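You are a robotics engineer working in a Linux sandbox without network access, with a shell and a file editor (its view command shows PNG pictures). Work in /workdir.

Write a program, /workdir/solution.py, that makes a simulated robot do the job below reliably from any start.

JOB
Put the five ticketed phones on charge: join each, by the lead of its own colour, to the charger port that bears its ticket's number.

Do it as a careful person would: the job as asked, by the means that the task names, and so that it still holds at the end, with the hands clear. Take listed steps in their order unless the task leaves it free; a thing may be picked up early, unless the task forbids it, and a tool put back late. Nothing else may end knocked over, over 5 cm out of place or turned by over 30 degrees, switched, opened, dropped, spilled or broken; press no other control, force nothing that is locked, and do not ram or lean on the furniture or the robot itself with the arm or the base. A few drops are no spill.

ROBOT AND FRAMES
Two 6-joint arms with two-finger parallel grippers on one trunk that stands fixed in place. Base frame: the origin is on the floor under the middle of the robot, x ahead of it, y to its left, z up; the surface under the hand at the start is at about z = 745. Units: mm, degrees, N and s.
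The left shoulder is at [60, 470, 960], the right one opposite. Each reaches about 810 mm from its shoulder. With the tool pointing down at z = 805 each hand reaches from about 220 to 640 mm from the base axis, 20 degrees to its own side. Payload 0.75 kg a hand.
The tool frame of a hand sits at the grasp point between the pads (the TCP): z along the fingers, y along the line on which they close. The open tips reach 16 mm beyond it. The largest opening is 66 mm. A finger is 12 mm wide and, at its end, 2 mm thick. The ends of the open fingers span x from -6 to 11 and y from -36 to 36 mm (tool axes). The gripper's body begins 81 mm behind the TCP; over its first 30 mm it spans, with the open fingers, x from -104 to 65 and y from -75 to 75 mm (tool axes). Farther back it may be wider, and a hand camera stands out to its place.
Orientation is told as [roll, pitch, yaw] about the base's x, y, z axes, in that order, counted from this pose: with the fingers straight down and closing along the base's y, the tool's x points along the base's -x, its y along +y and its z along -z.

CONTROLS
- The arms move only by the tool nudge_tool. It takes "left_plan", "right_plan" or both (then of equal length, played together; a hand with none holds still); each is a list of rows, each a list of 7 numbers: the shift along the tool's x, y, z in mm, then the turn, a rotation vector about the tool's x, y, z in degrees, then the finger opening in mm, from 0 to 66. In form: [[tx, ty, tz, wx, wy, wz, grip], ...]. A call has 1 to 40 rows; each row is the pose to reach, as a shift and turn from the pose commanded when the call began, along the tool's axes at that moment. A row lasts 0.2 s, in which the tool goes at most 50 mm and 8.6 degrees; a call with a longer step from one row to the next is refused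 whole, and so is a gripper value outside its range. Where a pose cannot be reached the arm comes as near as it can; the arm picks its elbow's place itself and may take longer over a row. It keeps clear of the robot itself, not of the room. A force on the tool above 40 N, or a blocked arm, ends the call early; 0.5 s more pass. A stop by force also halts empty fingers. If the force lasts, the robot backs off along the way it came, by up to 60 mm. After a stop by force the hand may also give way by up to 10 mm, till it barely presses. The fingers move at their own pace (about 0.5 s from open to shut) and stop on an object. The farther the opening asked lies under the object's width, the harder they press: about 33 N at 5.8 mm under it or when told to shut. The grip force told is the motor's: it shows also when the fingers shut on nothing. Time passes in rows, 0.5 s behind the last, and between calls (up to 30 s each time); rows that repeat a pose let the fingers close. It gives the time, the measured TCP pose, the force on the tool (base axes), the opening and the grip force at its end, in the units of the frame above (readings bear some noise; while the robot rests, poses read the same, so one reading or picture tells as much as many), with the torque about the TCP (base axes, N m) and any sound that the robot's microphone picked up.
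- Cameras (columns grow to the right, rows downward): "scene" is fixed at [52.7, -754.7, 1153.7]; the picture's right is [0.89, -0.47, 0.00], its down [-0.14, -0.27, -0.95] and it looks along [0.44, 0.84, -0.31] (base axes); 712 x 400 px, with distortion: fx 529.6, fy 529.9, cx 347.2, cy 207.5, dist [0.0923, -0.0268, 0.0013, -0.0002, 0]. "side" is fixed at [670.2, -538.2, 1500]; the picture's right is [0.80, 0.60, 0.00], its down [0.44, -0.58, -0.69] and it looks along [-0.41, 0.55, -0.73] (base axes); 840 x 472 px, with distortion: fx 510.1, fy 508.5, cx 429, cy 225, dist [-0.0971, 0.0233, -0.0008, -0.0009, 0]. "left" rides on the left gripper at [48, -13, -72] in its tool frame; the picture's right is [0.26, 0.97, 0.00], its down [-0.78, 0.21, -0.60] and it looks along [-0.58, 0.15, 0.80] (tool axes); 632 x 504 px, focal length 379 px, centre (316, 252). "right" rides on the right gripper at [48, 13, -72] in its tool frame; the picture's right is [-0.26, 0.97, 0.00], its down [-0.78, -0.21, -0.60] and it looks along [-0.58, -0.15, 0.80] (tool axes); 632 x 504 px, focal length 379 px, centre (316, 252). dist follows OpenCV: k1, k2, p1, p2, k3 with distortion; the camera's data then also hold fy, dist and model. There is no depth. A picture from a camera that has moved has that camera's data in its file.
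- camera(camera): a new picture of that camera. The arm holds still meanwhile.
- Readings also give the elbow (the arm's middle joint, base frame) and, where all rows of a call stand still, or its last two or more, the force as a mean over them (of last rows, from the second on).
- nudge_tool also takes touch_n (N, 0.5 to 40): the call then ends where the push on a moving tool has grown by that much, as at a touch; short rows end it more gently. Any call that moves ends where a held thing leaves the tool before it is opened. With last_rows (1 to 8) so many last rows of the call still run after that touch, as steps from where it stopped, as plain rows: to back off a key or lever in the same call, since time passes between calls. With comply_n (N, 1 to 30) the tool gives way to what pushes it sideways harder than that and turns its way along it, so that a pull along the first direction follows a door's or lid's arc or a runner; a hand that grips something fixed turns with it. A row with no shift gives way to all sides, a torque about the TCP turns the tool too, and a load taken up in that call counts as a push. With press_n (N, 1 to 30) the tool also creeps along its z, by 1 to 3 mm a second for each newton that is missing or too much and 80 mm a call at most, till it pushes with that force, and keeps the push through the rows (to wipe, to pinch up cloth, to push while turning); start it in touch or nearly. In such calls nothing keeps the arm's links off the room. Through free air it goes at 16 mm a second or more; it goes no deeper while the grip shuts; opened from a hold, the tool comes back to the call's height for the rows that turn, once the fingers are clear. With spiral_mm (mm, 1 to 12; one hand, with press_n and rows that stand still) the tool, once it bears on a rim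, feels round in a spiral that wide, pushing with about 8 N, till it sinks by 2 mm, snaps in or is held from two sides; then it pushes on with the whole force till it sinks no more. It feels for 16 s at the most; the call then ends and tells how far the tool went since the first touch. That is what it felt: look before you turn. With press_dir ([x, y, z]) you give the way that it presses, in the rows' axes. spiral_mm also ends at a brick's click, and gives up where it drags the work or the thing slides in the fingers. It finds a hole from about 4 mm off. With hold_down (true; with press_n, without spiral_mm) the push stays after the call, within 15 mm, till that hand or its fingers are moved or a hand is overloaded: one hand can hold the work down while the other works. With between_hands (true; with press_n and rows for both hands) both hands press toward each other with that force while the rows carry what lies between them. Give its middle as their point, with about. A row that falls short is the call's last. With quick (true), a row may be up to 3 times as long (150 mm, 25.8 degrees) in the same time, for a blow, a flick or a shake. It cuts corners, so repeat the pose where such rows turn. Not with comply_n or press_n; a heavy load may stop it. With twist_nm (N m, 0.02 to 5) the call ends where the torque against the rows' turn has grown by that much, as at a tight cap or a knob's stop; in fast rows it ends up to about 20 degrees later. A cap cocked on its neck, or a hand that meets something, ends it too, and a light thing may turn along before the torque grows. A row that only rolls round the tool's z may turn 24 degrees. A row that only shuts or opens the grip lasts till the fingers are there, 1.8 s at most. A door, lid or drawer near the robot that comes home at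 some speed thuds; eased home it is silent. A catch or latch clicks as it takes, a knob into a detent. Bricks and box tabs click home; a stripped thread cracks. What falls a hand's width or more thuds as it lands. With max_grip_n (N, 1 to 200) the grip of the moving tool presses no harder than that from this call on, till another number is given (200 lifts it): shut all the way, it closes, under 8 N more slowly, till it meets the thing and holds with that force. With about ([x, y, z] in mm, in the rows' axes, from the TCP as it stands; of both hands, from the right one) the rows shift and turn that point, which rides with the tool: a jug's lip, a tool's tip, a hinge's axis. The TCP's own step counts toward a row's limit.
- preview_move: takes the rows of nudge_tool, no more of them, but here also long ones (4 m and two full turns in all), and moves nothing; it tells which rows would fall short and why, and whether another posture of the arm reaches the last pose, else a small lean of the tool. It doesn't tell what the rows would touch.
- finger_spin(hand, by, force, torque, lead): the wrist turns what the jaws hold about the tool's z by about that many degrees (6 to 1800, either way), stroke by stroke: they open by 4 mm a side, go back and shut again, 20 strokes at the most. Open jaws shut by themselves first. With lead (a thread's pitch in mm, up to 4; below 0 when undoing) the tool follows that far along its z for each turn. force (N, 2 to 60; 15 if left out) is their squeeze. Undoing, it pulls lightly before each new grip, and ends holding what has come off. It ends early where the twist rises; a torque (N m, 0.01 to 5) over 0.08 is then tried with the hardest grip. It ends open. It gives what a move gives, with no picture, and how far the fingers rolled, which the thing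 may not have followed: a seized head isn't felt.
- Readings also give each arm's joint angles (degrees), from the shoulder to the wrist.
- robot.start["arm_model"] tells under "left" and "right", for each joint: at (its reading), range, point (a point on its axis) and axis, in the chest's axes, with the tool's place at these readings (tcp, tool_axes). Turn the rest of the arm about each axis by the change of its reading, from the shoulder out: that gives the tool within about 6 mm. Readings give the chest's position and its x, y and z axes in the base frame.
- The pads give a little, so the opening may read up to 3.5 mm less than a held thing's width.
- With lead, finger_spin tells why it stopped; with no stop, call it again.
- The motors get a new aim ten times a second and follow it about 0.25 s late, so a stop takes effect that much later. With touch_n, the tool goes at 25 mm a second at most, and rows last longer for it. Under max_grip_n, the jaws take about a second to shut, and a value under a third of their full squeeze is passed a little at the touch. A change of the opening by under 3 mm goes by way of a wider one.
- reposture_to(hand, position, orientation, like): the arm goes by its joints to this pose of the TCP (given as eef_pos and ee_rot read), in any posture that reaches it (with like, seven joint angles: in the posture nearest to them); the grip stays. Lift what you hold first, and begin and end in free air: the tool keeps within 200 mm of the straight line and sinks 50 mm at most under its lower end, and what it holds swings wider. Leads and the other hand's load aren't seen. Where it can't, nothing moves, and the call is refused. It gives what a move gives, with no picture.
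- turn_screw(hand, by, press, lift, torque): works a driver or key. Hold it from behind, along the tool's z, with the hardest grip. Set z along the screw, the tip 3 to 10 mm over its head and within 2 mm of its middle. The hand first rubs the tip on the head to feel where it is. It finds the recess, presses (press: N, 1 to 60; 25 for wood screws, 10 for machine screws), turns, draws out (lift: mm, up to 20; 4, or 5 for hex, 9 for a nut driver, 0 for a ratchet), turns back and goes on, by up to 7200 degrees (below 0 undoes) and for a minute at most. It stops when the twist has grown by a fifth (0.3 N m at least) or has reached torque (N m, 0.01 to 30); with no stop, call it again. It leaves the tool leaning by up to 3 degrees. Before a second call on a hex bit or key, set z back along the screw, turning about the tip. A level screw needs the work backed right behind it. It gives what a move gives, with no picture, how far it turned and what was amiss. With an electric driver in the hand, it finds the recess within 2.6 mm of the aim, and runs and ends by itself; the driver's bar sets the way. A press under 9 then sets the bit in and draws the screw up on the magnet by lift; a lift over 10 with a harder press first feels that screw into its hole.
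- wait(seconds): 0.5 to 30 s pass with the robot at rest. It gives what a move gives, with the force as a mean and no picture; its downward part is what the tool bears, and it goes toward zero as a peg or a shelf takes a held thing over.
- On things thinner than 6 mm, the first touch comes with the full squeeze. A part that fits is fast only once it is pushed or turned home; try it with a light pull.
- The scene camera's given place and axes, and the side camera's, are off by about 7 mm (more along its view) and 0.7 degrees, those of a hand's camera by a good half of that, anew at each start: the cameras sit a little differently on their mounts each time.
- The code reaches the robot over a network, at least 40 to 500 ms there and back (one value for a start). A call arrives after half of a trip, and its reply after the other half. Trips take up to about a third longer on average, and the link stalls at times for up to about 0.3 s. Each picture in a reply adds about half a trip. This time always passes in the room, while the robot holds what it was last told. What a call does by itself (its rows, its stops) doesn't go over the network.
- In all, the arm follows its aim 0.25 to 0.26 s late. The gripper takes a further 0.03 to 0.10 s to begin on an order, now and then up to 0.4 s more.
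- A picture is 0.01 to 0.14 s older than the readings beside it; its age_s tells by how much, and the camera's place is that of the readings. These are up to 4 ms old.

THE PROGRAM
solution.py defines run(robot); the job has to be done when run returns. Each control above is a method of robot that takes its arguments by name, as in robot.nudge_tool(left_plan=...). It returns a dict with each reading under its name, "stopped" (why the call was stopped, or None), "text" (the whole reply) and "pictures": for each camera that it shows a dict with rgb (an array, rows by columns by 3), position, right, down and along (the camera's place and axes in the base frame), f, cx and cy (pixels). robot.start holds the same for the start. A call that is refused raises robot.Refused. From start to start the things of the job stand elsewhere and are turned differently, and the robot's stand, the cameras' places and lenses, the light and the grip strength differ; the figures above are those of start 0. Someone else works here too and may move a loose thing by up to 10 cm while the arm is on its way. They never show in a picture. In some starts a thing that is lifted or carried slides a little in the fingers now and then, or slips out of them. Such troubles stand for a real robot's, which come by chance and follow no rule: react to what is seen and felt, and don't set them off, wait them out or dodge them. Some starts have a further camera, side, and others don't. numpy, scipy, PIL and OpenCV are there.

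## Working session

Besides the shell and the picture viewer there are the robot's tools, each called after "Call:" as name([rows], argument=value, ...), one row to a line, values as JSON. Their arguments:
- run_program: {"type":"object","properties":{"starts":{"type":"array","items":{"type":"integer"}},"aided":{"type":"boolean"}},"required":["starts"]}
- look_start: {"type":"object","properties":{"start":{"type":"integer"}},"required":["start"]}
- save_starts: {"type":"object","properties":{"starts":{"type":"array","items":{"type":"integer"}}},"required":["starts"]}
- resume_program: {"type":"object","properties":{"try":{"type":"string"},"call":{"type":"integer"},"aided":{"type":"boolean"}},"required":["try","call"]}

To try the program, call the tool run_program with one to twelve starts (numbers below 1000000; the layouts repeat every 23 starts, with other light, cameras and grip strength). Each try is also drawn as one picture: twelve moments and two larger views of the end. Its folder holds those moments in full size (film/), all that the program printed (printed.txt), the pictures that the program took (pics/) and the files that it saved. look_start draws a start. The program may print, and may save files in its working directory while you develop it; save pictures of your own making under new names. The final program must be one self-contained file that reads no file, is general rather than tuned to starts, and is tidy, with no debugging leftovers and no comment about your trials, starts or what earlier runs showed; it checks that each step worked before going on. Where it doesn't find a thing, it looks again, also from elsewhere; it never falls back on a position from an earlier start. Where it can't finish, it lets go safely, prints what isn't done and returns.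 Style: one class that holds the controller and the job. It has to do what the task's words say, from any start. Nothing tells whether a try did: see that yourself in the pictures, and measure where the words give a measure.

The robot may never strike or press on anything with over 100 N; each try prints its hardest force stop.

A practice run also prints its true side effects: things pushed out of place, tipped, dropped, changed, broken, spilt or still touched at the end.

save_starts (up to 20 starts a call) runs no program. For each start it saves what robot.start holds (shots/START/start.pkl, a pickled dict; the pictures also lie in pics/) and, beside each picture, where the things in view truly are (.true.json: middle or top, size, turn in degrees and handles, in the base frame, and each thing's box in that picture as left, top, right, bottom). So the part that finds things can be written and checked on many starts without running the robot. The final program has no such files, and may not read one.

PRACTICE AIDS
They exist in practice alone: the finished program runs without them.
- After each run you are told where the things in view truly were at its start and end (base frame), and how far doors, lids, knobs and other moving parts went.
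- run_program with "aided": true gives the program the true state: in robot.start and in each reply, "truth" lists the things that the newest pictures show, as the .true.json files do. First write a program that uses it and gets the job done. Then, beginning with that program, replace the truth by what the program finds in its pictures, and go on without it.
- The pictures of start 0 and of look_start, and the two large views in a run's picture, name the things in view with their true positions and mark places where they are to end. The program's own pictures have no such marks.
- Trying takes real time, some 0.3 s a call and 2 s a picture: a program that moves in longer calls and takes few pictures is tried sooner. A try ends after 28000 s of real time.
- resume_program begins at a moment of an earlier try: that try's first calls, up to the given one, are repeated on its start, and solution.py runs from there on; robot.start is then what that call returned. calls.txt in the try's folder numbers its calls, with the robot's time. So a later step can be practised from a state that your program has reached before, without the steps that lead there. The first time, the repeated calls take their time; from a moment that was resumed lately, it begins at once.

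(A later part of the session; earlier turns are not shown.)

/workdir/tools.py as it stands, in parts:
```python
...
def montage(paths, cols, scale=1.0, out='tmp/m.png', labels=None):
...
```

```bash
cd /workdir; cat runs/012_start2/notes.txt | grep -v '#.*look' | cut -c1-260
```

```text
===== (0, 0) 0
  #90 r t157 [ -41.  -313.8   51.2] [  0.5 -30.6   0. ] want [ -7 -84  30] miss [-62  74 -33  39 -23 -47] F [ 1.8  1.3 -1. ] w 11.3 
  #91 r t159 [ -29.2 -312.5   57.9] [  1.1 -31.3  -0.7] want [ -18   30 -173] miss [-51  -6 -36  24  -1  16] F [-2.2 -1.   0.5] w 11.3 
held True [-16.   -0.1  16.2] [ 179.5   30.8 -179.5] 0.83 [ -13.6 -312.5   41.9] [ 0.5 -0.5 -1. ] TRUE [ -14.3 -312.2   42. ] yaw -1.0 tilt 92
     tip [-7.3 -2.6  2. ]
  #93 r t161 [ -25.9 -310.5   57. ] [  0.9 -31.6  -0. ] want [  3  82 -96] miss [-14 -19  18 -24 -24 -52] F [-0.8 -0.6  0.3] w 11.3 
     tip [-3.4 -0.5  1.1]
  #94 r t163 [ -21.4 -314.1   55.4] [  1.  -31.5  -0.8] want [ -6  38 -42] miss [-60  17 -28  59  11 -47] F [-0.9 -1.1 -0.2] w 11.3 
     tip [ 1.2 -4.3 -0.5]
  #95 r t164 [ -21.4 -314.8   55.1] [  0.9 -31.6  -0.9] want [ 56 -13  13] miss [-57  15  -2 -62   2  69] F [ 2.2  1.  -1.8] w 11.3 
     tip [ 1.2 -5.2 -0.8]
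  #96 r t165 [ -24.4 -310.    54.9] [  0.8 -31.7  -0.1] want [ 64 -14   9] miss [  6   8  14 -64 -10  56] F [ 1.9  0.9 -0.5] w 11.3 
     tip [-1.8 -0.  -0.9]
  #97 r t166 [ -24.5 -309.5   54.9] [  1.1 -31.6  -0.2] want [-3 -8 -4] miss [ -4   7   1  59 -21 -54] F [-0.3 -0.7 -1. ] w 11.3 
     tip [-1.9  0.5 -1. ]
  #98 r t167 [ -23.  -310.4   55.9] [  0.9 -31.6  -0.3] want [ -9 -11   0] miss [ -2  13 -30  36  38 -41] F [ 0.4 -0.3 -0.5] w 11.3 
     tip [-0.4 -0.5 -0. ]
  #99 r t168 [ -22.6 -310.3   56.9] [  1.1 -31.8  -0.5] want [10 -7 11] miss [-12  -5  -4 -33 -12  45] F [ 1.8  1.2 -1.5] w 11.3 
     tip [-0.  -0.4  1. ]
  #100 r t170 [ -24.2 -309.9   55. ] [  0.8 -31.8  -0.1] want [11  4 13] miss [  9  12  11 -94  -8  81] F [0.4 0.6 1.7] w 11.3 
     tip [-1.5  0.1 -0.9]
  #101 r t171 [ -24.7 -309.6   54.4] [  0.7 -31.6   0.1] want [ -2 -12   3] miss [  6  15  -6  52   8 -63] F [ 1.4  1.  -0.9] w 11.3 
     tip [-2.2  0.4 -1.5]
  #102 r t172 [ -24.3 -309.6   54.7] [  1.2 -31.5  -0.5] want [ -9 -15  -2] miss [ -5  13  -7  72 -15 -31] F [ 0.4  0.5 -2. ] w 11.3 
     tip [-1.7  0.3 -1.2]
  #103 r t173 [ -23.7 -309.9   55.1] [  1.1 -31.7  -0.1] want [ -6 -16   4] miss [ -3  11   5 -47 -23   3] F [ 2.2  1.2 -1.2] w 11.3 
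     tip [-1.1  0.2 -0.7]
  #104 r t174 [ -23.9 -310.9   55.5] [  1.2 -31.7  -0.3] want [  0 -15  10] miss [-10   0   7   0  -7   9] F [ 2.1  1.5 -1.9] w 11.3 
  #105 r t176 [ -22.7 -312.    54.8] [  1.2 -31.7  -0.4] want [ -5  23 -44] miss [-15  -6  31  -3  -8  -5] F [-1.7 -1.3  0.9] w 11.3 
     tip [-0.1 -2.  -1.1]
held True [-15.8  -0.1  15.9] [ 179.6   31.  -179.7] 0.77 [  -7.  -311.7   39.2] [ 0.7 -0.8 -0.4] TRUE [  -7.2 -312.    39. ] yaw 0.0 tilt 92
PRESSED 180.9 [ 8.2  0.6 -0.8] [-13.4  -3.6   9.1] None ['heard: snap', 'stops so far: 1, the hardest at 45 N']
held True [-15.1  -0.1  15.8] [ 179.6   28.3 -179.9] 0.77 [   1.2 -309.4   40. ] [ 0.3 -3.1 -0.3] TRUE [   0.8 -310.    39. ] yaw 0.0 tilt 92
pull [8.1 0.7 0.6] [-1.4  0.4  5.6] ['stops so far: 1, the hardest at 45 N']
pull [ 6.4 -0.3  0.7] [4.8 3.4 0.5] ['stops so far: 1, the hardest at 45 N']
pull [-0.2 -0.4  0.8] [3.6 3.  2. ] ['stops so far: 1, the hardest at 45 N']
pull [-5.8 -0.5  0.5] [3.6 1.6 2.2] ['stops so far: 1, the hardest at 45 N']
held True [-14.7  -0.2  15.5] [ 179.6   28.1 -179.8] 0.67 [ -13.2 -310.4   40.5] [ 0.7 -4.  -0.5] TRUE [ -13.2 -311.    39. ] yaw 0.0 tilt 93
===== (1.2, 0) 0
  #114 r t192 [ -41.9 -310.5   55.9] [  0.5 -28.1  -0.3] want [ 23 -95 -32] miss [ 10 -16  20 -34  12  86] F [ 2.5  0.5 -0.7] w 11.3 
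  #115 r t193 [ -35.4 -308.9   55.9] [  0.2 -28.    0.2] want [ -73  132 -248] miss [ 43 -48  80 -85  17 124] F [-4.  -1.1  6. ] w 11.3 
held True [-13.8  -0.2  15.1] [ 179.8   27.6 -179.2] 0.69 [ -22.1 -309.1   41.2] [-0.  -0.4 -0.6] TRUE [ -21.2 -309.    40. ] yaw 0.0 tilt 89
     tip [-15.8   0.9   1.2]
  #117 r t196 [ -26.4 -309.    55.5] [  0.7 -28.3  -0.6] want [ -43   98 -138] miss [ -29   11  -44   98    4 -101] F [-5.3 -2.6  6.5] w 11.3 
     tip [-6.2  0.8  0.7]
  #118 r t197 [ -21.4 -309.1   55.7] [  0.7 -28.4  -0.6] want [-15  44 -61] miss [ -21    7  -40   64   22 -102] F [-5.5 -1.8  8.2] w 11.3 
     tip [-1.1  0.7  0.9]
  #119 r t198 [ -20.9 -309.1   55.7] [  0.7 -28.5  -0.5] want [ 6 14 -7] miss [ -9 -11   5 -16 -11   3] F [-4.4 -2.4  8.8] w 11.3 
     tip [-0.6  0.7  0.9]
  #120 r t199 [ -20.7 -309.2   55.5] [  0.6 -28.7  -0.5] want [8 9 2] miss [ -2  -5   5 -73  -8  75] F [ 0.9 -1.2 10.8] w 11.3 
     tip [-0.4  0.7  0.8]
  #121 r t201 [ -20.7 -309.3   55.5] [  0.6 -28.8  -0.4] want [11  5  6] miss [-12  -8   4 -25 -15  15] F [ 0.4 -0.8 12.4] w 11.3 
     tip [-0.4  0.6  0.8]
  #122 r t202 [ -20.8 -309.3   55.5] [  0.6 -28.7  -0.3] want [11  6  6] miss [-14  -7  -9  35   2 -44] F [ 1.  -0.5 10.4] w 11.3 
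     tip [-0.5  0.6  0.8]
  #123 r t203 [ -20.8 -309.3   55.5] [  0.7 -28.8  -0.3] want [10  6  4] miss [-13  -9   5 -17 -20  15] F [ 0.  -0.6 11.1] w 11.3 
     tip [-0.4  0.7  0.8]
  #124 r t204 [ -20.9 -309.3   55.2] [  0.8 -28.8  -0.3] want [10  5  6] miss [-14  -5   0   4 -16  -5] F [ 0.4 -1.1 11.6] w 11.3 
     tip [-0.5  0.7  0.5]
  #125 r t205 [ -20.8 -309.4   55. ] [  0.7 -28.9  -0.1] want [9 2 7] miss [-10   0   0 -35 -12  15] F [ 2.5 -0.9 12.4] w 11.3 
     tip [-0.4  0.6  0.4]
  #126 r t207 [ -20.9 -309.5   54.9] [  0.7 -28.9   0.1] want [11 -1  9] miss [-16  -1  -1   7 -14 -27] F [ 4.4 -0.4 11. ] w 11.3 
     tip [-0.5  0.6  0.2]
  #127 r t208 [ -21.  -309.5   54.9] [  0.7 -28.9  -0. ] want [11 -2  7] miss [-8  2 -7 -8  5 18] F [ 4.2 -0.1 11.4] w 11.3 
     tip [-0.6  0.5  0.2]
  #128 r t209 [ -21.  -309.5   54.9] [  0.8 -28.9   0. ] want [11 -1  5] miss [-15  -2  -1  12 -12 -15] F [ 4.1 -1.6 10.9] w 11.3 
  #129 r t210 [ -20.7 -309.4   54.7] [  0.6 -28.7  -0.1] want [ -3  24 -35] miss [ 10  -8   1  35  49 -21] F [-4.9 -1.8 11. ] w 11.3 
     tip [-0.3  0.6 -0. ]
held True [-14.2  -0.1  15.4] [ 179.9   25.6 -180. ] 0.73 [  -6.4 -308.9   40.3] [ 0.5 -3.  -0.1] TRUE [  -7.2 -309.    39. ] yaw 0.0 tilt 92
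PRESSED 215.5 [ 8.6  1.1 -4.5] [-14.1  -4.6  14.1] None ['stops so far: 1, the hardest at 45 N']
held True [-10.9  -0.   14.4] [ 179.9   14.3 -179.7] 0.83 [   0.5 -309.    38.9] [ -0.1 -13.4  -0.7] TRUE [  -0.3 -309.2   37. ] yaw -1.0 tilt 104
pull [7.4 0.9 0.3] [-4.5 -2.1 12.6] ['stops so far: 1, the hardest at 45 N']
pull [6.  0.5 0.3] [3.6 2.8 6.7] ['stops so far: 1, the hardest at 45 N']
pull [ 1.1 -0.4  0.7] [4.7 1.2 5.1] ['stops so far: 1, the hardest at 45 N']
pull [-5.  -0.5  0.2] [3.8 2.  4.2] ['stops so far: 1, the hardest at 45 N']
held True [-10.1  -0.1  13.9] [ 179.7   12.9 -179.4] 0.82 [ -12.9 -310.5   39.1] [  0.4 -15.6  -1. ] TRUE [ -12.2 -311.    36. ] yaw 0.0 tilt 105
===== (0, 1.2) 0
  #138 r t225 [ -42.6 -311.1   49.7] [ -0.  -12.6   0.7] want [-278  176 -953] miss [ 34 -17 130 -43 -64  75] F [-2.  -0.4  3.2] w 11.3 
  #139 r t228 [ -28.3 -308.9   54.7] [  0.1 -12.7   0.3] want [ -95  131 -376] miss [ 30   0   5 -22  28  78] F [-4.8 -1.8  4.6] w 11.3 
held True [-11.   -0.   14.3] [ 179.8   17.4 -179.1] 0.63 [ -19.  -309.1   39.6] [-0.   4.7 -0.6] TRUE [ -18.2 -309.    40. ] yaw 0.0 tilt 89
     tip [-12.7   0.8  -0.9]
  #141 r t230 [ -23.5 -309.7   54.6] [  0.6 -12.9   0. ] want [-41  25 -85] miss [ -5  25  -1  36  -9 -52] F [-2.9 -0.9  4. ] w 11.3 
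     tip [-7.4  0.2 -1. ]
  #142 r t231 [ -20.  -309.9   54.3] [  0.5 -13.2  -0.1] want [-21   2 -47] miss [  7  41 -25 -24  16  12] F [-3.  -0.6  2.1] w 11.3 
     tip [-3.8 -0.  -1.2]
  #143 r t232 [ -17.  -310.5   56.9] [  0.7 -13.3  -0.4] want [-10 -16 -19] miss [-15  12 -30  17  27 -13] F [-1.2  0.2 -2. ] w 11.3 
     tip [-0.8 -0.7  1.4]
  #144 r t234 [ -16.5 -310.4   56.7] [  0.6 -13.7  -0.2] want [9 1 3] miss [ -3  -5  18 -42 -47  19] F [ 2.   1.8 -2.2] w 11.3 
     tip [-0.2 -0.6  1.4]
  #145 r t235 [ -18.8 -310.4   54.2] [  0.6 -13.6   0.1] want [12 -7 15] miss [ -3   9  40   7 -50 -22] F [ 1.6  0.1 -0.1] w 11.3 
     tip [-2.4 -0.4 -1.2]
  #146 r t236 [ -19.1 -310.2   54.5] [  0.7 -13.4  -0.1] want [ -1 -23  -7] miss [-1 23 -3 25 24 -2] F [ 2.   0.2 -2.6] w 11.3 
     tip [-2.8 -0.3 -1. ]
  #147 r t237 [ -19.2 -310.3   54.8] [  0.6 -13.3  -0.2] want [ -5 -16 -14] miss [ 9 16  5 -9 24 20] F [-1.1  1.4 -3.4] w 11.3 
     tip [-3.  -0.4 -0.7]
  #148 r t238 [ -18.5 -310.5   55.7] [  0.7 -13.3  -0.2] want [ -5 -10 -20] miss [ -6   5   7  19  11 -25] F [-0.3  1.2 -2.1] w 11.3 
     tip [-2.3 -0.6  0.2]
  #149 r t240 [ -17.6 -310.7   57.2] [  0.7 -13.4  -0.3] want [  1  -2 -16] miss [-5 -8  0 -6 17  8] F [-0.7  1.  -2.5] w 11.3 
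     tip [-1.3 -0.8  1.7]
  #150 r t241 [ -16.3 -310.3   54.9] [  0.6 -13.7  -0.1] want [  8  13 -11] miss [ -5  25   1 -35 -49  11] F [-0.7 -0.5  0. ] w 11.3 
     tip [ 0.1 -0.4 -0.5]
  #151 r t242 [ -18.8 -310.4   54.4] [  0.6 -13.5   0.1] want [ 11 -38  33] miss [ -4  16  16  15 -12 -21] F [ 3.3  0.9 -0.1] w 11.3 
     tip [-2.4 -0.5 -1. ]
  #152 r t243 [ -18.8 -310.5   54.5] [  0.6 -13.4   0.1] want [ -1 -20  -9] miss [-1 20  4  9 13 -9] F [ 1.5 -0.3 -2.1] w 11.3 
  #153 r t244 [ -16.8 -310.5   54.4] [  0.7 -13.6   0. ] want [-13   7 -54] miss [  1  13  22   0 -11  -3] F [-2.2 -0.2  3.6] w 11.3 
     tip [-0.4 -0.6 -1. ]
held True [-10.8  -0.   14.2] [ 179.7   16.8 -178.9] 0.67 [  -7.2 -310.7   39.6] [ 0.3  3.  -1. ] TRUE [  -7.2 -311.    40. ] yaw 0.0 tilt 90
PRESSED 249.5 [ 7.4  0.1 -1.6] [-15.7  -4.   11.2] None ['stops so far: 1, the hardest at 45 N']
held True [-9.3  0.  13.7] [ 179.3    9.5 -178.9] 0.69 [   0.7 -309.6   40.6] [-0.5 -3.1 -1.3] TRUE [   0.8 -310.    40. ] yaw 0.0 tilt 91
pull [7.8 0.2 0.7] [-8.2 -1.8 10.1] ['stops so far: 1, the hardest at 45 N']
pull [7.5 0.1 1. ] [0.5 1.6 5.5] ['stops so far: 1, the hardest at 45 N']
pull [ 4.9 -0.8  1.1] [3.5 3.3 2.2] ['stops so far: 1, the hardest at 45 N']
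pull [-0.8 -0.8  0.9] [3.6 3.2 2.8] ['stops so far: 1, the hardest at 45 N']
held True [-9.2  0.  13. ] [ 179.6   11.1 -178.7] 0.72 [  -8.3 -310.8   41. ] [ 0.8 -3.5 -1.5] TRUE [  -8.2 -311.    39. ] yaw 0.0 tilt 93
===== (0, -1.2) 0
  #162 r t262 [ -37.9 -310.9   54.3] [  0.3 -10.9   0.9] want [ 54 -82  99] miss [  5 -44  49   1  18  47] F [2.7 1.7 1.1] w 11.3 
  #163 r t264 [ -28.4 -309.4   52.4] [ -0.  -10.5   0.8] want [ -64  189 -296] miss [ 31  -9  -6 -22  90 102] F [-5.1  0.3  6.7] w 11.3 
held True [-8.9  0.  13.2] [ 179.7    8.9 -179.2] 0.81 [ -19.7 -309.5   39.6] [-0.3 -1.6 -0.1] TRUE [ -19.3 -309.8   38. ] yaw 1.0 tilt 89
     tip [-13.4   0.5  -0.2]
  #165 r t267 [ -21.6 -309.5   53. ] [  0.5 -10.9   0.5] want [ -39   76 -115] miss [-14 -13  -9  43  -9 -67] F [-6.5 -1.2 10.5] w 11.3 
     tip [-5.9  0.5  0.4]
  #166 r t268 [ -17.8 -309.3   53.6] [  0.6 -11.1   0.4] want [-21  52 -60] miss [  2 -16 -20   5  21 -15] F [-6.2 -2.  12.2] w 11.3 
     tip [-2.1  0.7  1. ]
  #167 r t269 [ -15.3 -309.4   52.9] [  0.6 -11.3   0.4] want [-11  38 -24] miss [ -1  -6 -19  -9  -8  -7] F [-5.3 -1.5 12.4] w 11.3 
     tip [0.4 0.5 0.4]
  #168 r t270 [ -14.9 -309.5   51.7] [  0.8 -11.5   0.4] want [ 4  3 25] miss [-11   3  -5  12 -54 -16] F [-2.1  1.3 12.5] w 11.3 
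     tip [ 0.8  0.5 -0.8]
  #169 r t271 [ -15.7 -310.1   51.8] [  0.4 -11.7   0.5] want [  6 -18  40] miss [ 12   4 -10 -71 -14  69] F [2.5 3.4 2.7] w 11.3 
     tip [ 0.1 -0.1 -0.7]
  #170 r t273 [ -16.7 -310.1   51.9] [  0.6 -11.5   0.5] want [ 9 -6 21] miss [-14  -5  -5  41   3 -35] F [ 2.8 -0.3  4.8] w 11.3 
     tip [-0.9 -0.1 -0.7]
  #171 r t274 [ -16.9 -310.1   51.9] [  0.6 -11.5   0.5] want [3 5 2] miss [-2 -8  3  0 -2  2] F [2.6 1.3 9. ] w 11.3 
     tip [-1.1 -0.1 -0.7]
  #172 r t275 [ -16.8 -310.1   51.8] [  0.7 -11.5   0.5] want [ 2  7 -1] miss [ -6  -8   3  14  -6 -15] F [ 1.1  0.2 10.6] w 11.3 
     tip [-1.  -0.1 -0.7]
  #173 r t276 [ -16.9 -310.1   51.6] [  0.7 -11.5   0.5] want [2 6 0] miss [-2 -5  3  0 -4  1] F [-0.1  0.  12. ] w 11.3 
     tip [-1.1 -0.1 -0.9]
  #174 r t277 [ -15.9 -309.6   51.7] [  0.6 -11.3   0.4] want [-10  27 -42] miss [ 11  -1 -14   3  52  -3] F [-3.4 -0.8 10.4] w 11.3 
     tip [-0.2  0.4 -0.8]
held True [-9.   0.  13.2] [ 179.9   10.6 -179.1] 0.83 [  -7.2 -309.8   38.8] [ 0.5 -0.8 -0.3] TRUE [  -7.2 -310.    38. ] yaw 0.0 tilt 97
PRESSED 282.2 [ 7.7  0.8 -4.5] [-14.7  -4.4  15.6] None ['stops so far: 1, the hardest at 45 N']
held True [-6.4 -0.1 11.9] [ 179.4   -0.2 -179.2] 0.78 [   0.3 -309.1   38.4] [ -0.4 -10.4  -0.4] TRUE [  -0.2 -309.    37. ] yaw 0.0 tilt 104
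pull [ 6.9  1.  -0.7] [-6.6 -1.4 13.5] ['stops so far: 1, the hardest at 45 N']
pull [ 6.6  0.8 -0.6] [0.9 1.6 8.6] ['stops so far: 1, the hardest at 45 N']
pull [ 3.9 -0.3 -0.7] [5.6 2.9 6.3] ['stops so far: 1, the hardest at 45 N']
pull [-1.5 -0.5 -0.6] [5.9 3.6 6.1] ['stops so far: 1, the hardest at 45 N']
held True [-6.  -0.1 11.4] [ 179.3   -0.5 -179. ] 0.68 [  -8.7 -310.6   38.8] [  0.6 -12.6  -0.6] TRUE [  -8.2 -311.    36. ] yaw 0.0 tilt 106
===== (2, 0) 4
  #183 r t294 [ -38.3 -310.9   46.4] [0.1 1.4 0.3] want [-130  334 -809] miss [ 30  17  85 -21  -3 115] F [-0.3  1.9  4. ] w 11.3 
  #184 r t296 [ -25.9 -309.8   49.1] [0.1 1.4 0.6] want [ -60  148 -403] miss [  7  14  26 -19  58  58] F [-3.1  0.1  6.6] w 11.3 
held True [-6.5 -0.1 11.8] [ 179.3    0.7 -178.9] 0.75 [ -18.7 -310.    37.4] [-0.3  1.8 -0.4] TRUE [ -19.2 -310.    37. ] yaw 0.0 tilt 93
     tip [-12.4   0.   -2.8]
  #186 r t298 [ -20.8 -309.3   51. ] [0.5 0.7 0.7] want [  -8   24 -107] miss [ -1   1  22 -10  21  -1] F [-5.3 -1.5  5.5] w 11.3 
     tip [-8.3  0.7 -1.1]
  #187 r t300 [ -16.8 -309.4   50.9] [0.5 0.4 0.7] want [ -6  30 -81] miss [-10  16  -6 -14  13  -8] F [-4.5 -1.4  2. ] w 11.3 
     tip [-4.3  0.6 -1.1]
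  #188 r t301 [ -14.9 -309.1   50.9] [0.7 0.2 0.5] want [  4  12 -47] miss [-12   5  14   2  -7  11] F [-3.6 -2.6  1.9] w 11.3 
     tip [-2.4  0.8 -1.1]
  #189 r t302 [ -14.4 -309.1   50.9] [0.7 0.2 0.5] want [  7   0 -24] miss [-10   8   8   0   7  -2] F [-3.8 -3.1  1.2] w 11.3 
     tip [-1.9  0.8 -1.1]
  #190 r t303 [ -12.8 -309.2   52.5] [0.7 0.  0.6] want [ 10  -5 -14] miss [-15   2 -16  -9  15 -10] F [-2.6 -2.  -2.6] w 11.3 
     tip [-0.2  0.7  0.6]
  #191 r t304 [ -12.8 -309.6   50.7] [ 0.7 -0.2  0.6] want [18  4  5] miss [-18  -5  37 -11 -69   3] F [1.7 0.3 6.6] w 11.3 
     tip [-0.2  0.4 -1.1]
  #192 r t305 [ -16.5 -309.8   50.8] [0.7 0.1 0.7] want [ 22 -21  15] miss [-11 -22  66  13 -10  -6] F [ 3.4  1.6 -1. ] w 11.3 
     tip [-3.9  0.2 -1.1]
  #193 r t307 [ -17.5 -309.3   51. ] [0.8 0.3 0.6] want [  9  12 -47] miss [ -6 -18  54  19  14   4] F [-3.1 -1.1  1.5] w 11.3 
     tip [-5.   0.6 -1. ]
  #194 r t308 [ -15.3 -309.1   50.9] [0.4 0.2 0.8] want [  2  17 -53] miss [  5  29 -34 -45  56  11] F [-3.9 -2.5  1.5] w 11.3 
     tip [-2.7  0.8 -1. ]
  #195 r t309 [ -14.9 -309.1   51. ] [0.4 0.1 0.8] want [  5   4 -31] miss [-6 -4 29 -4 -9  1] F [-4.4 -3.9  1.8] w 11.3 
     tip [-2.3  0.8 -1. ]
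  #196 r t310 [ -13.9 -309.2   51.1] [0.2 0.2 0.9] want [  7   1 -23] miss [-11  21 -22  -8  36  -9] F [-4.4 -5.8  1.4] w 11.3 
     tip [-1.3  0.7 -0.9]
  #197 r t311 [ -12.6 -309.2   51.2] [ 0.4 -0.1  0.8] want [13 -8 -5] miss [-19   8   3  -1 -29   4] F [-2.1 -4.5 -2.1] w 11.3 
  #198 r t312 [ -12.2 -309.3   51. ] [ 0.4 -0.2  0.8] want [  8   4 -25] miss [-10  -2  25  -4 -12   0] F [-3.9 -4.1  1.5] w 11.3 
     tip [ 0.4  0.6 -0.9]
held True [-6.3 -0.2 11.8] [ 179.    0. -179.] 0.83 [  -6.3 -309.5   39.3] [-0.7 -0.1 -0.2] TRUE [  -6.2 -310.    39. ] yaw 0.0 tilt 95
PRESSED 331.8 [7.4 1.2 4.7] [-9.2 -1.2 -3.4] None ['stops so far: 1, the hardest at 45 N']
held True [-6.2  0.  12.1] [ 179.     0.7 -177.8] 0.74 [   0.4 -309.2   44.5] [-1.2  3.9  0.1] TRUE [  -0.3 -308.8   46. ] yaw 1.0 tilt 94
pull [7.1 0.7 4.4] [-2.7  2.8 -2.6] ['stops so far: 1, the hardest at 45 N']
pull [ 6.6 -0.7  8.1] [ 1.4  3.7 -3.2] ['stops so far: 1, the hardest at 45 N']
pull [ 5.  -1.3 12. ] [ 5.   4.6 -3.7] ['stops so far: 1, the hardest at 45 N']
pull [ 0.5 -1.5 12.9] [ 6.   4.5 -3.8] ['stops so far: 1, the hardest at 45 N']
held True [-5.4 -0.1 11. ] [ 178.4   -4.1 -178.2] 0.81 [  -5.9 -311.4   55. ] [-0.4 -3.7  0.6] TRUE [  -6.3 -310.8   54. ] yaw 1.0 tilt 96
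===== (0, 2) 4
  #207 r t344 [ -34.  -311.2   52. ] [1.4 3.8 1.6] want [ 33  45 250] miss [ 12 -63  96 -32 -52  44] F [ 1.8  3.2 -0.9] w 11.3 
  #208 r t346 [ -19.2 -310.7   56.7] [1.4 3.3 1.1] want [ -60  199 -405] miss [  2 -43  -4 -54 -21  92] F [-3.5  0.1 -1.8] w 11.3 
held True [-5.2 -0.3 11.7] [ 177.9   -3.5 -178.4] 0.76 [ -14.5 -310.7   45.3] [-0.7 -0.1 -0.4] TRUE [ -14.2 -311.    45. ] yaw 0.0 tilt 93
     tip [-8.2 -0.8  5.3]
  #210 r t349 [ -15.7 -310.6   52.9] [1.4 3.4 1. ] want [ -11   94 -107] miss [ -6  19 -20   1  24  -4] F [-3.7  0.1 -0.2] w 11.3 
     tip [-4.2 -0.6  1.2]
  #211 r t350 [ -12.9 -310.7   53.5] [1.7 3.2 0.9] want [ -4  13 -42] miss [-18   9 -14  23   6 -21] F [-3.1 -0.3 -0.8] w 11.3 
     tip [-1.3 -0.6  1.8]
  #212 r t352 [ -11.8 -310.9   53.6] [1.7 3.  0.9] want [ 7  1 -4] miss [-11   3  -6  -7 -12  -2] F [-2.   0.8 -0.7] w 11.3 
     tip [-0.2 -0.8  2. ]
  #213 r t353 [ -12.8 -310.7   54.1] [1.6 3.2 1. ] want [14 -8 15] miss [ -6   3 -15  -4  28   1] F [ 2.   2.2 -2.9] w 11.3 
     tip [-1.2 -0.6  2.5]
  #214 r t354 [ -11.6 -310.7   54.1] [1.5 2.9 1.1] want [ 7  9 -7] miss [ -5  -5  -3 -22 -19   1] F [-3.2 -1.8 -0.2] w 11.3 
     tip [ 0.1 -0.6  2.5]
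  #215 r t355 [ -12.5 -310.7   54.1] [1.5 3.1 1. ] want [13 -3 18] miss [-11   0 -11   8  14   9] F [ 3.3  0.9 -2.1] w 11.3 
     tip [-0.8 -0.6  2.5]
  #216 r t356 [ -12.6 -310.7   53.9] [1.5 3.1 1. ] want [9 6 0] miss [-8 -5  4  0 -4  0] F [ 0.9 -0.4 -0.9] w 11.3 
     tip [-0.9 -0.6  2.3]
  #217 r t357 [ -12.7 -310.7   53.6] [1.5 3.1 1. ] want [ 8  4 -1] miss [-8 -2  5  0 -5  0] F [ 0.5  0.6 -0.6] w 11.3 
     tip [-1.  -0.6  2. ]
  #218 r t359 [ -12.7 -310.9   53.4] [1.5 3.1 1.1] want [ 8  0 -1] miss [-10   1   3   0  -2 -12] F [-0.1 -0.2 -0.5] w 11.3 
     tip [-1.  -0.8  1.8]
  #219 r t360 [ -12.9 -310.9   53.2] [1.5 3.1 1.1] want [10 -2 -1] miss [-9  1  8  0 -6  0] F [-0.3  0.2 -0.4] w 11.3 
     tip [-1.2 -0.8  1.6]
  #220 r t361 [ -13.  -310.7   53.2] [1.5 3.1 1.1] want [ 9 -3 -3] miss [-6  3  4  0  0  2] F [ 0.5  0.  -2.9] w 11.3 
     tip [-1.3 -0.6  1.6]
  #221 r t362 [ -12.6 -309.8   54.6] [1.5 3.1 1.1] want [ 6 -3 -3] miss [  2   0 -22  -1  28  10] F [-0.3 -0.4 -2.2] w 11.3 
  #222 r t363 [ -10.3 -310.8   54.3] [1.6 2.8 1.1] want [-12  34 -45] miss [-10 -20  22  -1 -22 -22] F [-3.4  0.5 -0.4] w 11.3 
     tip [ 1.4 -0.8  2.8]
held True [-5.4 -0.2 11.4] [ 178.3   -3.  -178.7] 0.93 [  -5.2 -310.8   42.9] [-0.2 -0.2 -0.2] TRUE [  -5.2 -311.    43. ] yaw 0.0 tilt 94
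PRESSED 382.1 [ 7.2 -0.2  0.5] [-9.5  9.  -0.5] None ['stops so far: 1, the hardest at 45 N']
held True [-5.8 -0.2 12. ] [ 178.2   -1.  -178.3] 0.72 [   0.3 -310.7   40.2] [-2.   4.3  2.4] TRUE [  -0.3 -309.5   41. ] yaw 3.0 tilt 91
pull [ 6.9 -0.9  0.4] [-1.9 12.6 -5. ] ['stops so far: 1, the hardest at 45 N']
pull [ 6.7 -1.   3.4] [ 4.5 15.4 -5.6] ['stops so far: 1, the hardest at 45 N']
pull [ 4.1 -2.3  8.7] [ 2.9 15.4 -2.7] ['stops so far: 1, the hardest at 45 N']
pull [ 0.2 -3.9 10.8] [ 4.6 14.7 -1.3] ['stops so far: 1, the hardest at 45 N']
held True [-5.9 -0.2 11.8] [178.7  -1.8 179.9] 0.66 [  -6.7 -313.5   51.4] [-0.5  0.8  4.2] TRUE [  -7.3 -320.2   52. ] yaw 5.0 tilt 94
===== (0, -2) 4
  #231 r t394 [ -29.9 -317.1   59.3] [ 0.7  1.4 -0.6] want [ 124 -230  695] miss [-55 -99  19 -86  70  39] F [0.5 9.6 0.9] w 11.4 
  #232 r t396 [ -15.6 -343.4   44.5] [-1.1  2.4 -3.3] want [   6  272 -309] miss [-310   26   70 -219   58  117] F [-3.6 -1.3  3.1] w 11.4 
held True [-5.9 -0.2 12.1] [178.7  -0.9 179.5] 0.66 [ -10.  -343.7   32.7] [-2.3  1.6 -2.8] TRUE [ -10.3 -359.3   33. ] yaw -2.0 tilt 94
     tip [ -3.7 -34.   -7.5]
  #234 r t399 [ -16.9 -309.6   48.1] [-0.4  1.1  0.3] want [ 356   65 -250] miss [ 6 19 11  8  1 -4] F [-1.3 -2.4  1.3] w 11.4 
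     tip [-4.7  0.5 -4. ]
  #235 r t400 [ -15.  -310.8   48.5] [-0.2  0.8  0.1] want [-17  -9 -26] miss [ -5   6  23  -2 -25  -1] F [-1.8  0.1 -2.2] w 11.4 
     tip [-2.7 -0.8 -3.5]
  #236 r t401 [ -14.7 -310.4   50.8] [-0.3  1.1  0.1] want [  1  -6 -22] miss [ -2   7 -31  11  80  -4] F [-6.   0.  -2.3] w 11.4 
     tip [-2.5 -0.3 -1.3]
  #237 r t402 [ -14.5 -309.1   48.3] [-0.1  1.5 -0. ] want [ -2  24 -31] miss [  1  32 -22  38  27  -8] F [-7.8 -0.5  1.5] w 11.4 
     tip [-2.4  0.9 -3.9]
  #238 r t404 [ -14.1 -308.4   48.5] [0.  1.4 0.2] want [-15 -22   1] miss [ 18  23  -9   6  -6 -19] F [-3.2  3.  -2.5] w 11.4 
     tip [-2.   1.7 -3.6]
  #239 r t405 [ -14.2 -308.9   48.2] [0.  1.2 0.2] want [-21 -26  14] miss [ 19  12  18  -8 -37   1] F [-1.2  0.5 -1.3] w 11.4 
     tip [-2.   1.2 -3.9]
  #240 r t406 [ -14.4 -309.5   48.6] [0.  1.2 0.1] want [-16 -27  11] miss [11 15  3  0 -2  4] F [-0.9  2.2 -2.6] w 11.4 
     tip [-2.2  0.6 -3.5]
  #241 r t407 [ -14.6 -310.7   48.8] [-0.1  1.4 -0. ] want [-11 -16  -1] miss [ 0 16 -2 -3 26  1] F [-1.1  1.5 -2.4] w 11.4 
     tip [-2.5 -0.7 -3.3]
  #242 r t408 [ -14.5 -310.1   49.4] [ 0.1  1.4 -0. ] want [  1  -5 -18] miss [ -3   1  15  21   1 -11] F [-5.6  0.9 -2.2] w 11.4 
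     tip [-2.4 -0.  -2.8]
  #243 r t410 [ -14.4 -309.8   49.9] [ 0.2  1.4 -0.1] want [ -5   0 -16] miss [ 4 -3 12 11  3  4] F [-6.5  0.4 -3.3] w 11.3 
     tip [-2.3  0.3 -2.3]
  #244 r t411 [ -13.9 -309.2   48.1] [0.2 1.5 0.1] want [-18  28 -59] miss [ 21   9  28   4   5 -19] F [-10.9  -1.1   2.1] w 11.3 
     tip [-1.8  0.9 -4.1]
held True [-5.8 -0.2 11.8] [ 178.4   -0.7 -179.8] 0.81 [  -8.8 -309.5   36.4] [-1.5  0.7 -0.2] TRUE [  -9.3 -325.8   37. ] yaw 1.0 tilt 95
PRESSED 424.4 [-1.4 -1.7  4.2] [-12.2   3.1  -0.4] None ['stops so far: 1, the hardest at 45 N']
held True [-6.  -0.3 11.7] [ 177.9   -0.2 -179.7] 0.75 [  -7.9 -312.1   44.9] [-0.2  3.2  1.6] TRUE [  -8.3 -326.7   45. ] yaw 2.0 tilt 93
pull [-2.2 -7.5  0.3] [-4.   5.1 -2. ] ['stops so far: 1, the hardest at 45 N']
pull [ -0.9 -14.9   3.4] [-0.3  4.1 -2.3] ['stops so far: 1, the hardest at 45 N']
pull [ -0.  -23.3   6.2] [ 1.8  1.3 -2.7] ['stops so far: 1, the hardest at 45 N']
pull [ -3.1 -26.1   7.4] [ 3.2  1.5 -0.6] ['stops so far: 1, the hardest at 45 N']
held True [-6.5 -0.3 11.7] [ 177.6    2.8 -179.3] 0.81 [  -9.6 -335.8   47.1] [-0.4  3.8 -1.3] TRUE [  -9.2 -345.    48. ] yaw 0.0 tilt 95
===== (-2.5, 2) 4
  #253 r t436 [ -32.3 -313.2   56.7] [ 2.6 -3.   0.3] want [ 412 -210  580] miss [-37 -80  37   8  20  -1] F [ 2.1  1.3 -0.4] w 11.3 
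  #254 r t438 [ -24.  -311.7   53.4] [ 2.5 -3.2  0. ] want [ -42  184 -284] miss [ 25 -28  63 -20 -75 107] F [-2.8 -0.6  1.5] w 11.3 
held True [-5.9 -0.4 12.3] [ 177.3   -1.5 -179.6] 0.75 [ -17.7 -311.5   42.2] [-0.1 -4.7 -0.4] TRUE [ -18.2 -321.    42. ] yaw 0.0 tilt 99
     tip [-11.4  -1.5   2.7]
  #256 r t440 [ -18.1 -312.7   53.2] [ 2.5 -3.2 -0.3] want [-37  61 -96] miss [ -1  38 -76 -10  77   1] F [-3.1 -0.2  0.2] w 11.3 
     tip [-4.9 -2.4  2. ]
  #257 r t441 [ -15.7 -311.5   53.6] [ 2.9 -3.5  0. ] want [-13  25 -46] miss [  1  -8   8  36 -19 -64] F [-3.2 -0.6  0. ] w 11.3 
     tip [-2.5 -1.2  2.4]
  #258 r t442 [ -15.7 -311.5   53.6] [ 2.9 -3.5  0.1] want [-19  12 -14] miss [ 19 -12  14   1   1 -11] F [-4.7  0.1  0.9] w 11.3 
     tip [-2.5 -1.1  2.4]
  #259 r t444 [ -15.7 -311.6   53.5] [ 2.9 -3.4  0.1] want [-20  12 -14] miss [18 -6  4  4 13 -3] F [-5.1  0.7  2.4] w 11.3 
     tip [-2.6 -1.2  2.3]
  #260 r t445 [ -15.6 -311.    53. ] [ 2.9 -3.4  0.1] want [-20  11 -14] miss [25 -1  6  0 -2  5] F [-7.  -0.6  3.3] w 11.3 
     tip [-2.5 -0.6  1.8]
  #261 r t446 [ -15.7 -311.1   53. ] [ 2.7 -3.2  0.1] want [-24   0  -4] miss [ 26  11 -17  -4  33   5] F [-7.4  0.2  3.1] w 11.3 
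     tip [-2.6 -0.7  1.7]
  #262 r t447 [ -15.6 -311.1   52.9] [ 2.7 -3.2  0.1] want [-24   1  -7] miss [24  2  4  0  0 -1] F [-7.6  0.2  2.6] w 11.3 
     tip [-2.5 -0.7  1.6]
  #263 r t448 [ -15.5 -311.    52.9] [ 2.7 -3.2  0.1] want [-24  -2  -4] miss [25  4  0  0  2  1] F [-7.9  0.3  2.8] w 11.3 
     tip [-2.4 -0.6  1.6]
  #264 r t450 [ -15.6 -311.2   52.9] [ 2.7 -3.1  0.1] want [-25  -3  -1] miss [21  6 -3  4 12 -5] F [-5.8  1.9 -1.5] w 11.3 
     tip [-2.5 -0.8  1.6]
  #265 r t451 [ -15.7 -313.3   53.2] [ 2.6 -2.9 -0.1] want [-23  -2  -5] miss [ 2 -5 11 -3 24  2] F [-6.8  1.1 -1.2] w 11.3 
     tip [-2.6 -3.   1.9]
  #266 r t452 [ -15.6 -313.    53.2] [ 2.7 -2.9 -0.2] want [ -1  14 -28] miss [  0 -12  26  11  -3   3] F [-10.3   0.3   3.8] w 11.3 
     tip [-2.5 -2.7  1.8]
  #267 r t453 [ -15.5 -312.6   53. ] [ 2.8 -2.7 -0.2] want [ -4  11 -24] miss [  0   2   0  20  26 -13] F [-12.9  -0.3   3. ] w 11.3 
  #268 r t454 [ -15.4 -312.3   52.9] [ 2.8 -2.7 -0.1] want [-18  30 -61] miss [ 21 -25  54   0   3  -8] F [-16.1  -0.3   3.7] w 11.3 
     tip [-2.4 -2.   1.6]
held True [-6.2 -0.4 11.3] [ 177.5    2.3 -179. ] 0.76 [  -9.7 -312.1   42. ] [ 0.4 -0.4 -1.2] TRUE [  -9.2 -320.    41. ] yaw 0.0 tilt 99
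PRESSED 472.4 [-1.3  2.   4.4] [-12.2   1.7   0.5] None ['stops so far: 1, the hardest at 45 N']
held True [-5.6 -0.2 11.6] [ 177.5   -1.7 -178.4] 0.75 [  -7.9 -308.3   44.1] [-0.1 -4.5 -1.5] TRUE [  -8.2 -318.    43. ] yaw 0.0 tilt 99
pull [-1.5  0.5  1.2] [-4.8  2.7  2.1] ['stops so far: 1, the hardest at 45 N']
pull [-2.1 -6.6  1. ] [-0.1  2.3 -0.8] ['stops so far: 1, the hardest at 45 N']
pull [ -3.7 -14.5   0.6] [ 3.3  0.7 -2.4] ['stops so far: 1, the hardest at 45 N']
pull [ -7.5 -16.7   0. ] [ 3.4  1.6 -1.4] ['stops so far: 1, the hardest at 45 N']
held True [-6.4 -0.4 11.9] [ 177.4    2.1 -179. ] 0.69 [ -14.7 -326.2   39.3] [-0.6 -1.8 -3.1] TRUE [ -14.3 -332.3   39. ] yaw -2.0 tilt 100
```

View /workdir/runs/012_start2/film.png

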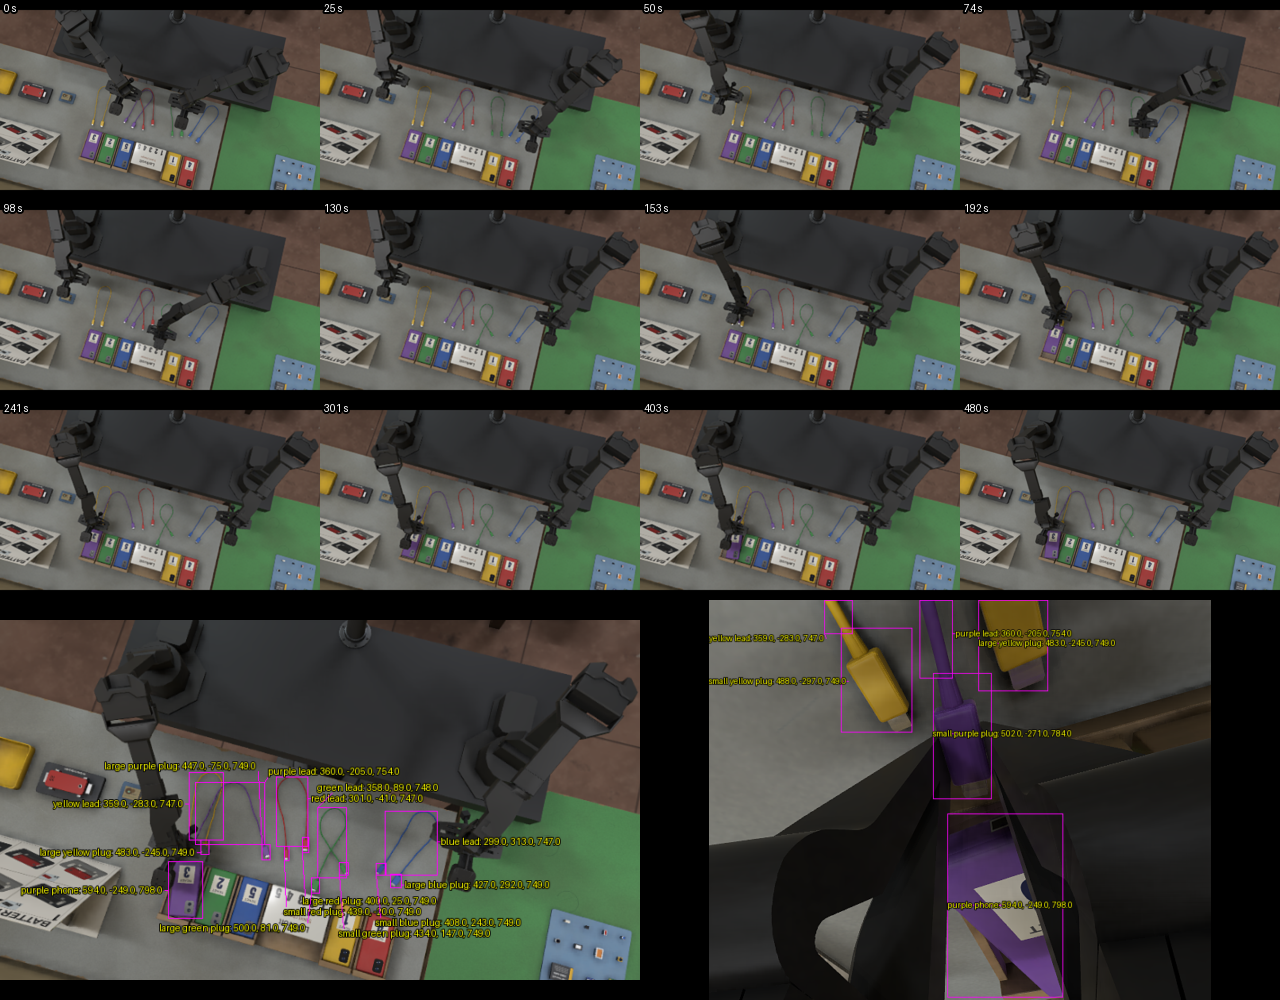

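```bash
cd /workdir && ls runs/012_start2/film runs/012_start2 | head -40; sed -n '60,75p' runs/012_start2/calls.txt | cut -c1-200; sed -n '60,75p' runs/011_start2/calls.txt | cut -c1-200; python - <<'E'
import glob,cv2
from tools import *
for r in ('011','012'):
    F=sorted(glob.glob(f'runs/{r}_start2/film/*.png')); print(F, cv2.imread(F[0]).shape)
F=sorted(glob.glob(f'runs/012_start2/film/*.png'))[:12]; G=sorted(glob.glob(f'runs/011_start2/film/*.png'))[:12]
def c(p):
    i=cv2.imread(p); h,w=i.shape[:2]; return i[int(.42*h):int(.92*h),int(.42*w):int(.7*w)]
montage([c(p) for p in F[4:]+G[8:]],4,1.8,'tmp/m.png',[p.split('/')[1][:3]+p.split('/')[-1] for p in F[4:]+G[8:]])
E
```

```text
runs/012_start2:
calls.txt
film
film.png
looks.pkl
notes.txt
pics
printed.txt
solution.py

runs/012_start2/film:
00_0s.png
01_25s.png
02_50s.png
03_74s.png
04_98s.png
05_130s.png
06_153s.png
07_192s.png
08_241s.png
09_301s.png
10_403s.png
11_480s.png
60 104.2 s nudge_tool
61 105.6 s nudge_tool
62 107.3 s nudge_tool
63 108.9 s nudge_tool
64 110.5 s nudge_tool
65 111.9 s nudge_tool
66 113.7 s nudge_tool
67 114.0 s camera
68 119.6 s nudge_tool
69 119.7 s camera
70 121.6 s nudge_tool
71 124.3 s nudge_tool
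72 124.6 s camera
73 129.5 s nudge_tool
74 133.3 s nudge_tool
75 133.5 s camera
60 106.6 s nudge_tool
61 108.1 s nudge_tool
62 109.9 s nudge_tool
63 111.5 s nudge_tool
64 113.0 s nudge_tool
65 114.6 s nudge_tool
66 116.3 s nudge_tool
67 116.6 s camera
68 122.2 s nudge_tool
69 122.5 s camera
70 124.4 s nudge_tool
71 127.1 s nudge_tool
72 127.4 s camera
73 132.3 s nudge_tool
74 136.2 s nudge_tool
75 136.4 s camera
['runs/011_start2/film/00_0s.png', 'runs/011_start2/film/01_12s.png', 'runs/011_start2/film/02_32s.png', 'runs/011_start2/film/03_45s.png', 'runs/011_start2/film/04_64s.png', 'runs/011_start2/film/05_76s.png', 'runs/011_start2/film/06_95s.png', 'runs/011_start2/film/07_107s.png', 'runs/011_start2/film/08_132s.png', 'runs/011_start2/film/09_148s.png', 'runs/011_start2/film/10_176s.png', 'runs/011_start2/film/11_193s.png'] (400, 640, 3)
['runs/012_start2/film/00_0s.png', 'runs/012_start2/film/01_25s.png', 'runs/012_start2/film/02_50s.png', 'runs/012_start2/film/03_74s.png', 'runs/012_start2/film/04_98s.png', 'runs/012_start2/film/05_130s.png', 'runs/012_start2/film/06_153s.png', 'runs/012_start2/film/07_192s.png', 'runs/012_start2/film/08_241s.png', 'runs/012_start2/film/09_301s.png', 'runs/012_start2/film/10_403s.png', 'runs/012_start2/film/11_480s.png'] (400, 640, 3)
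```

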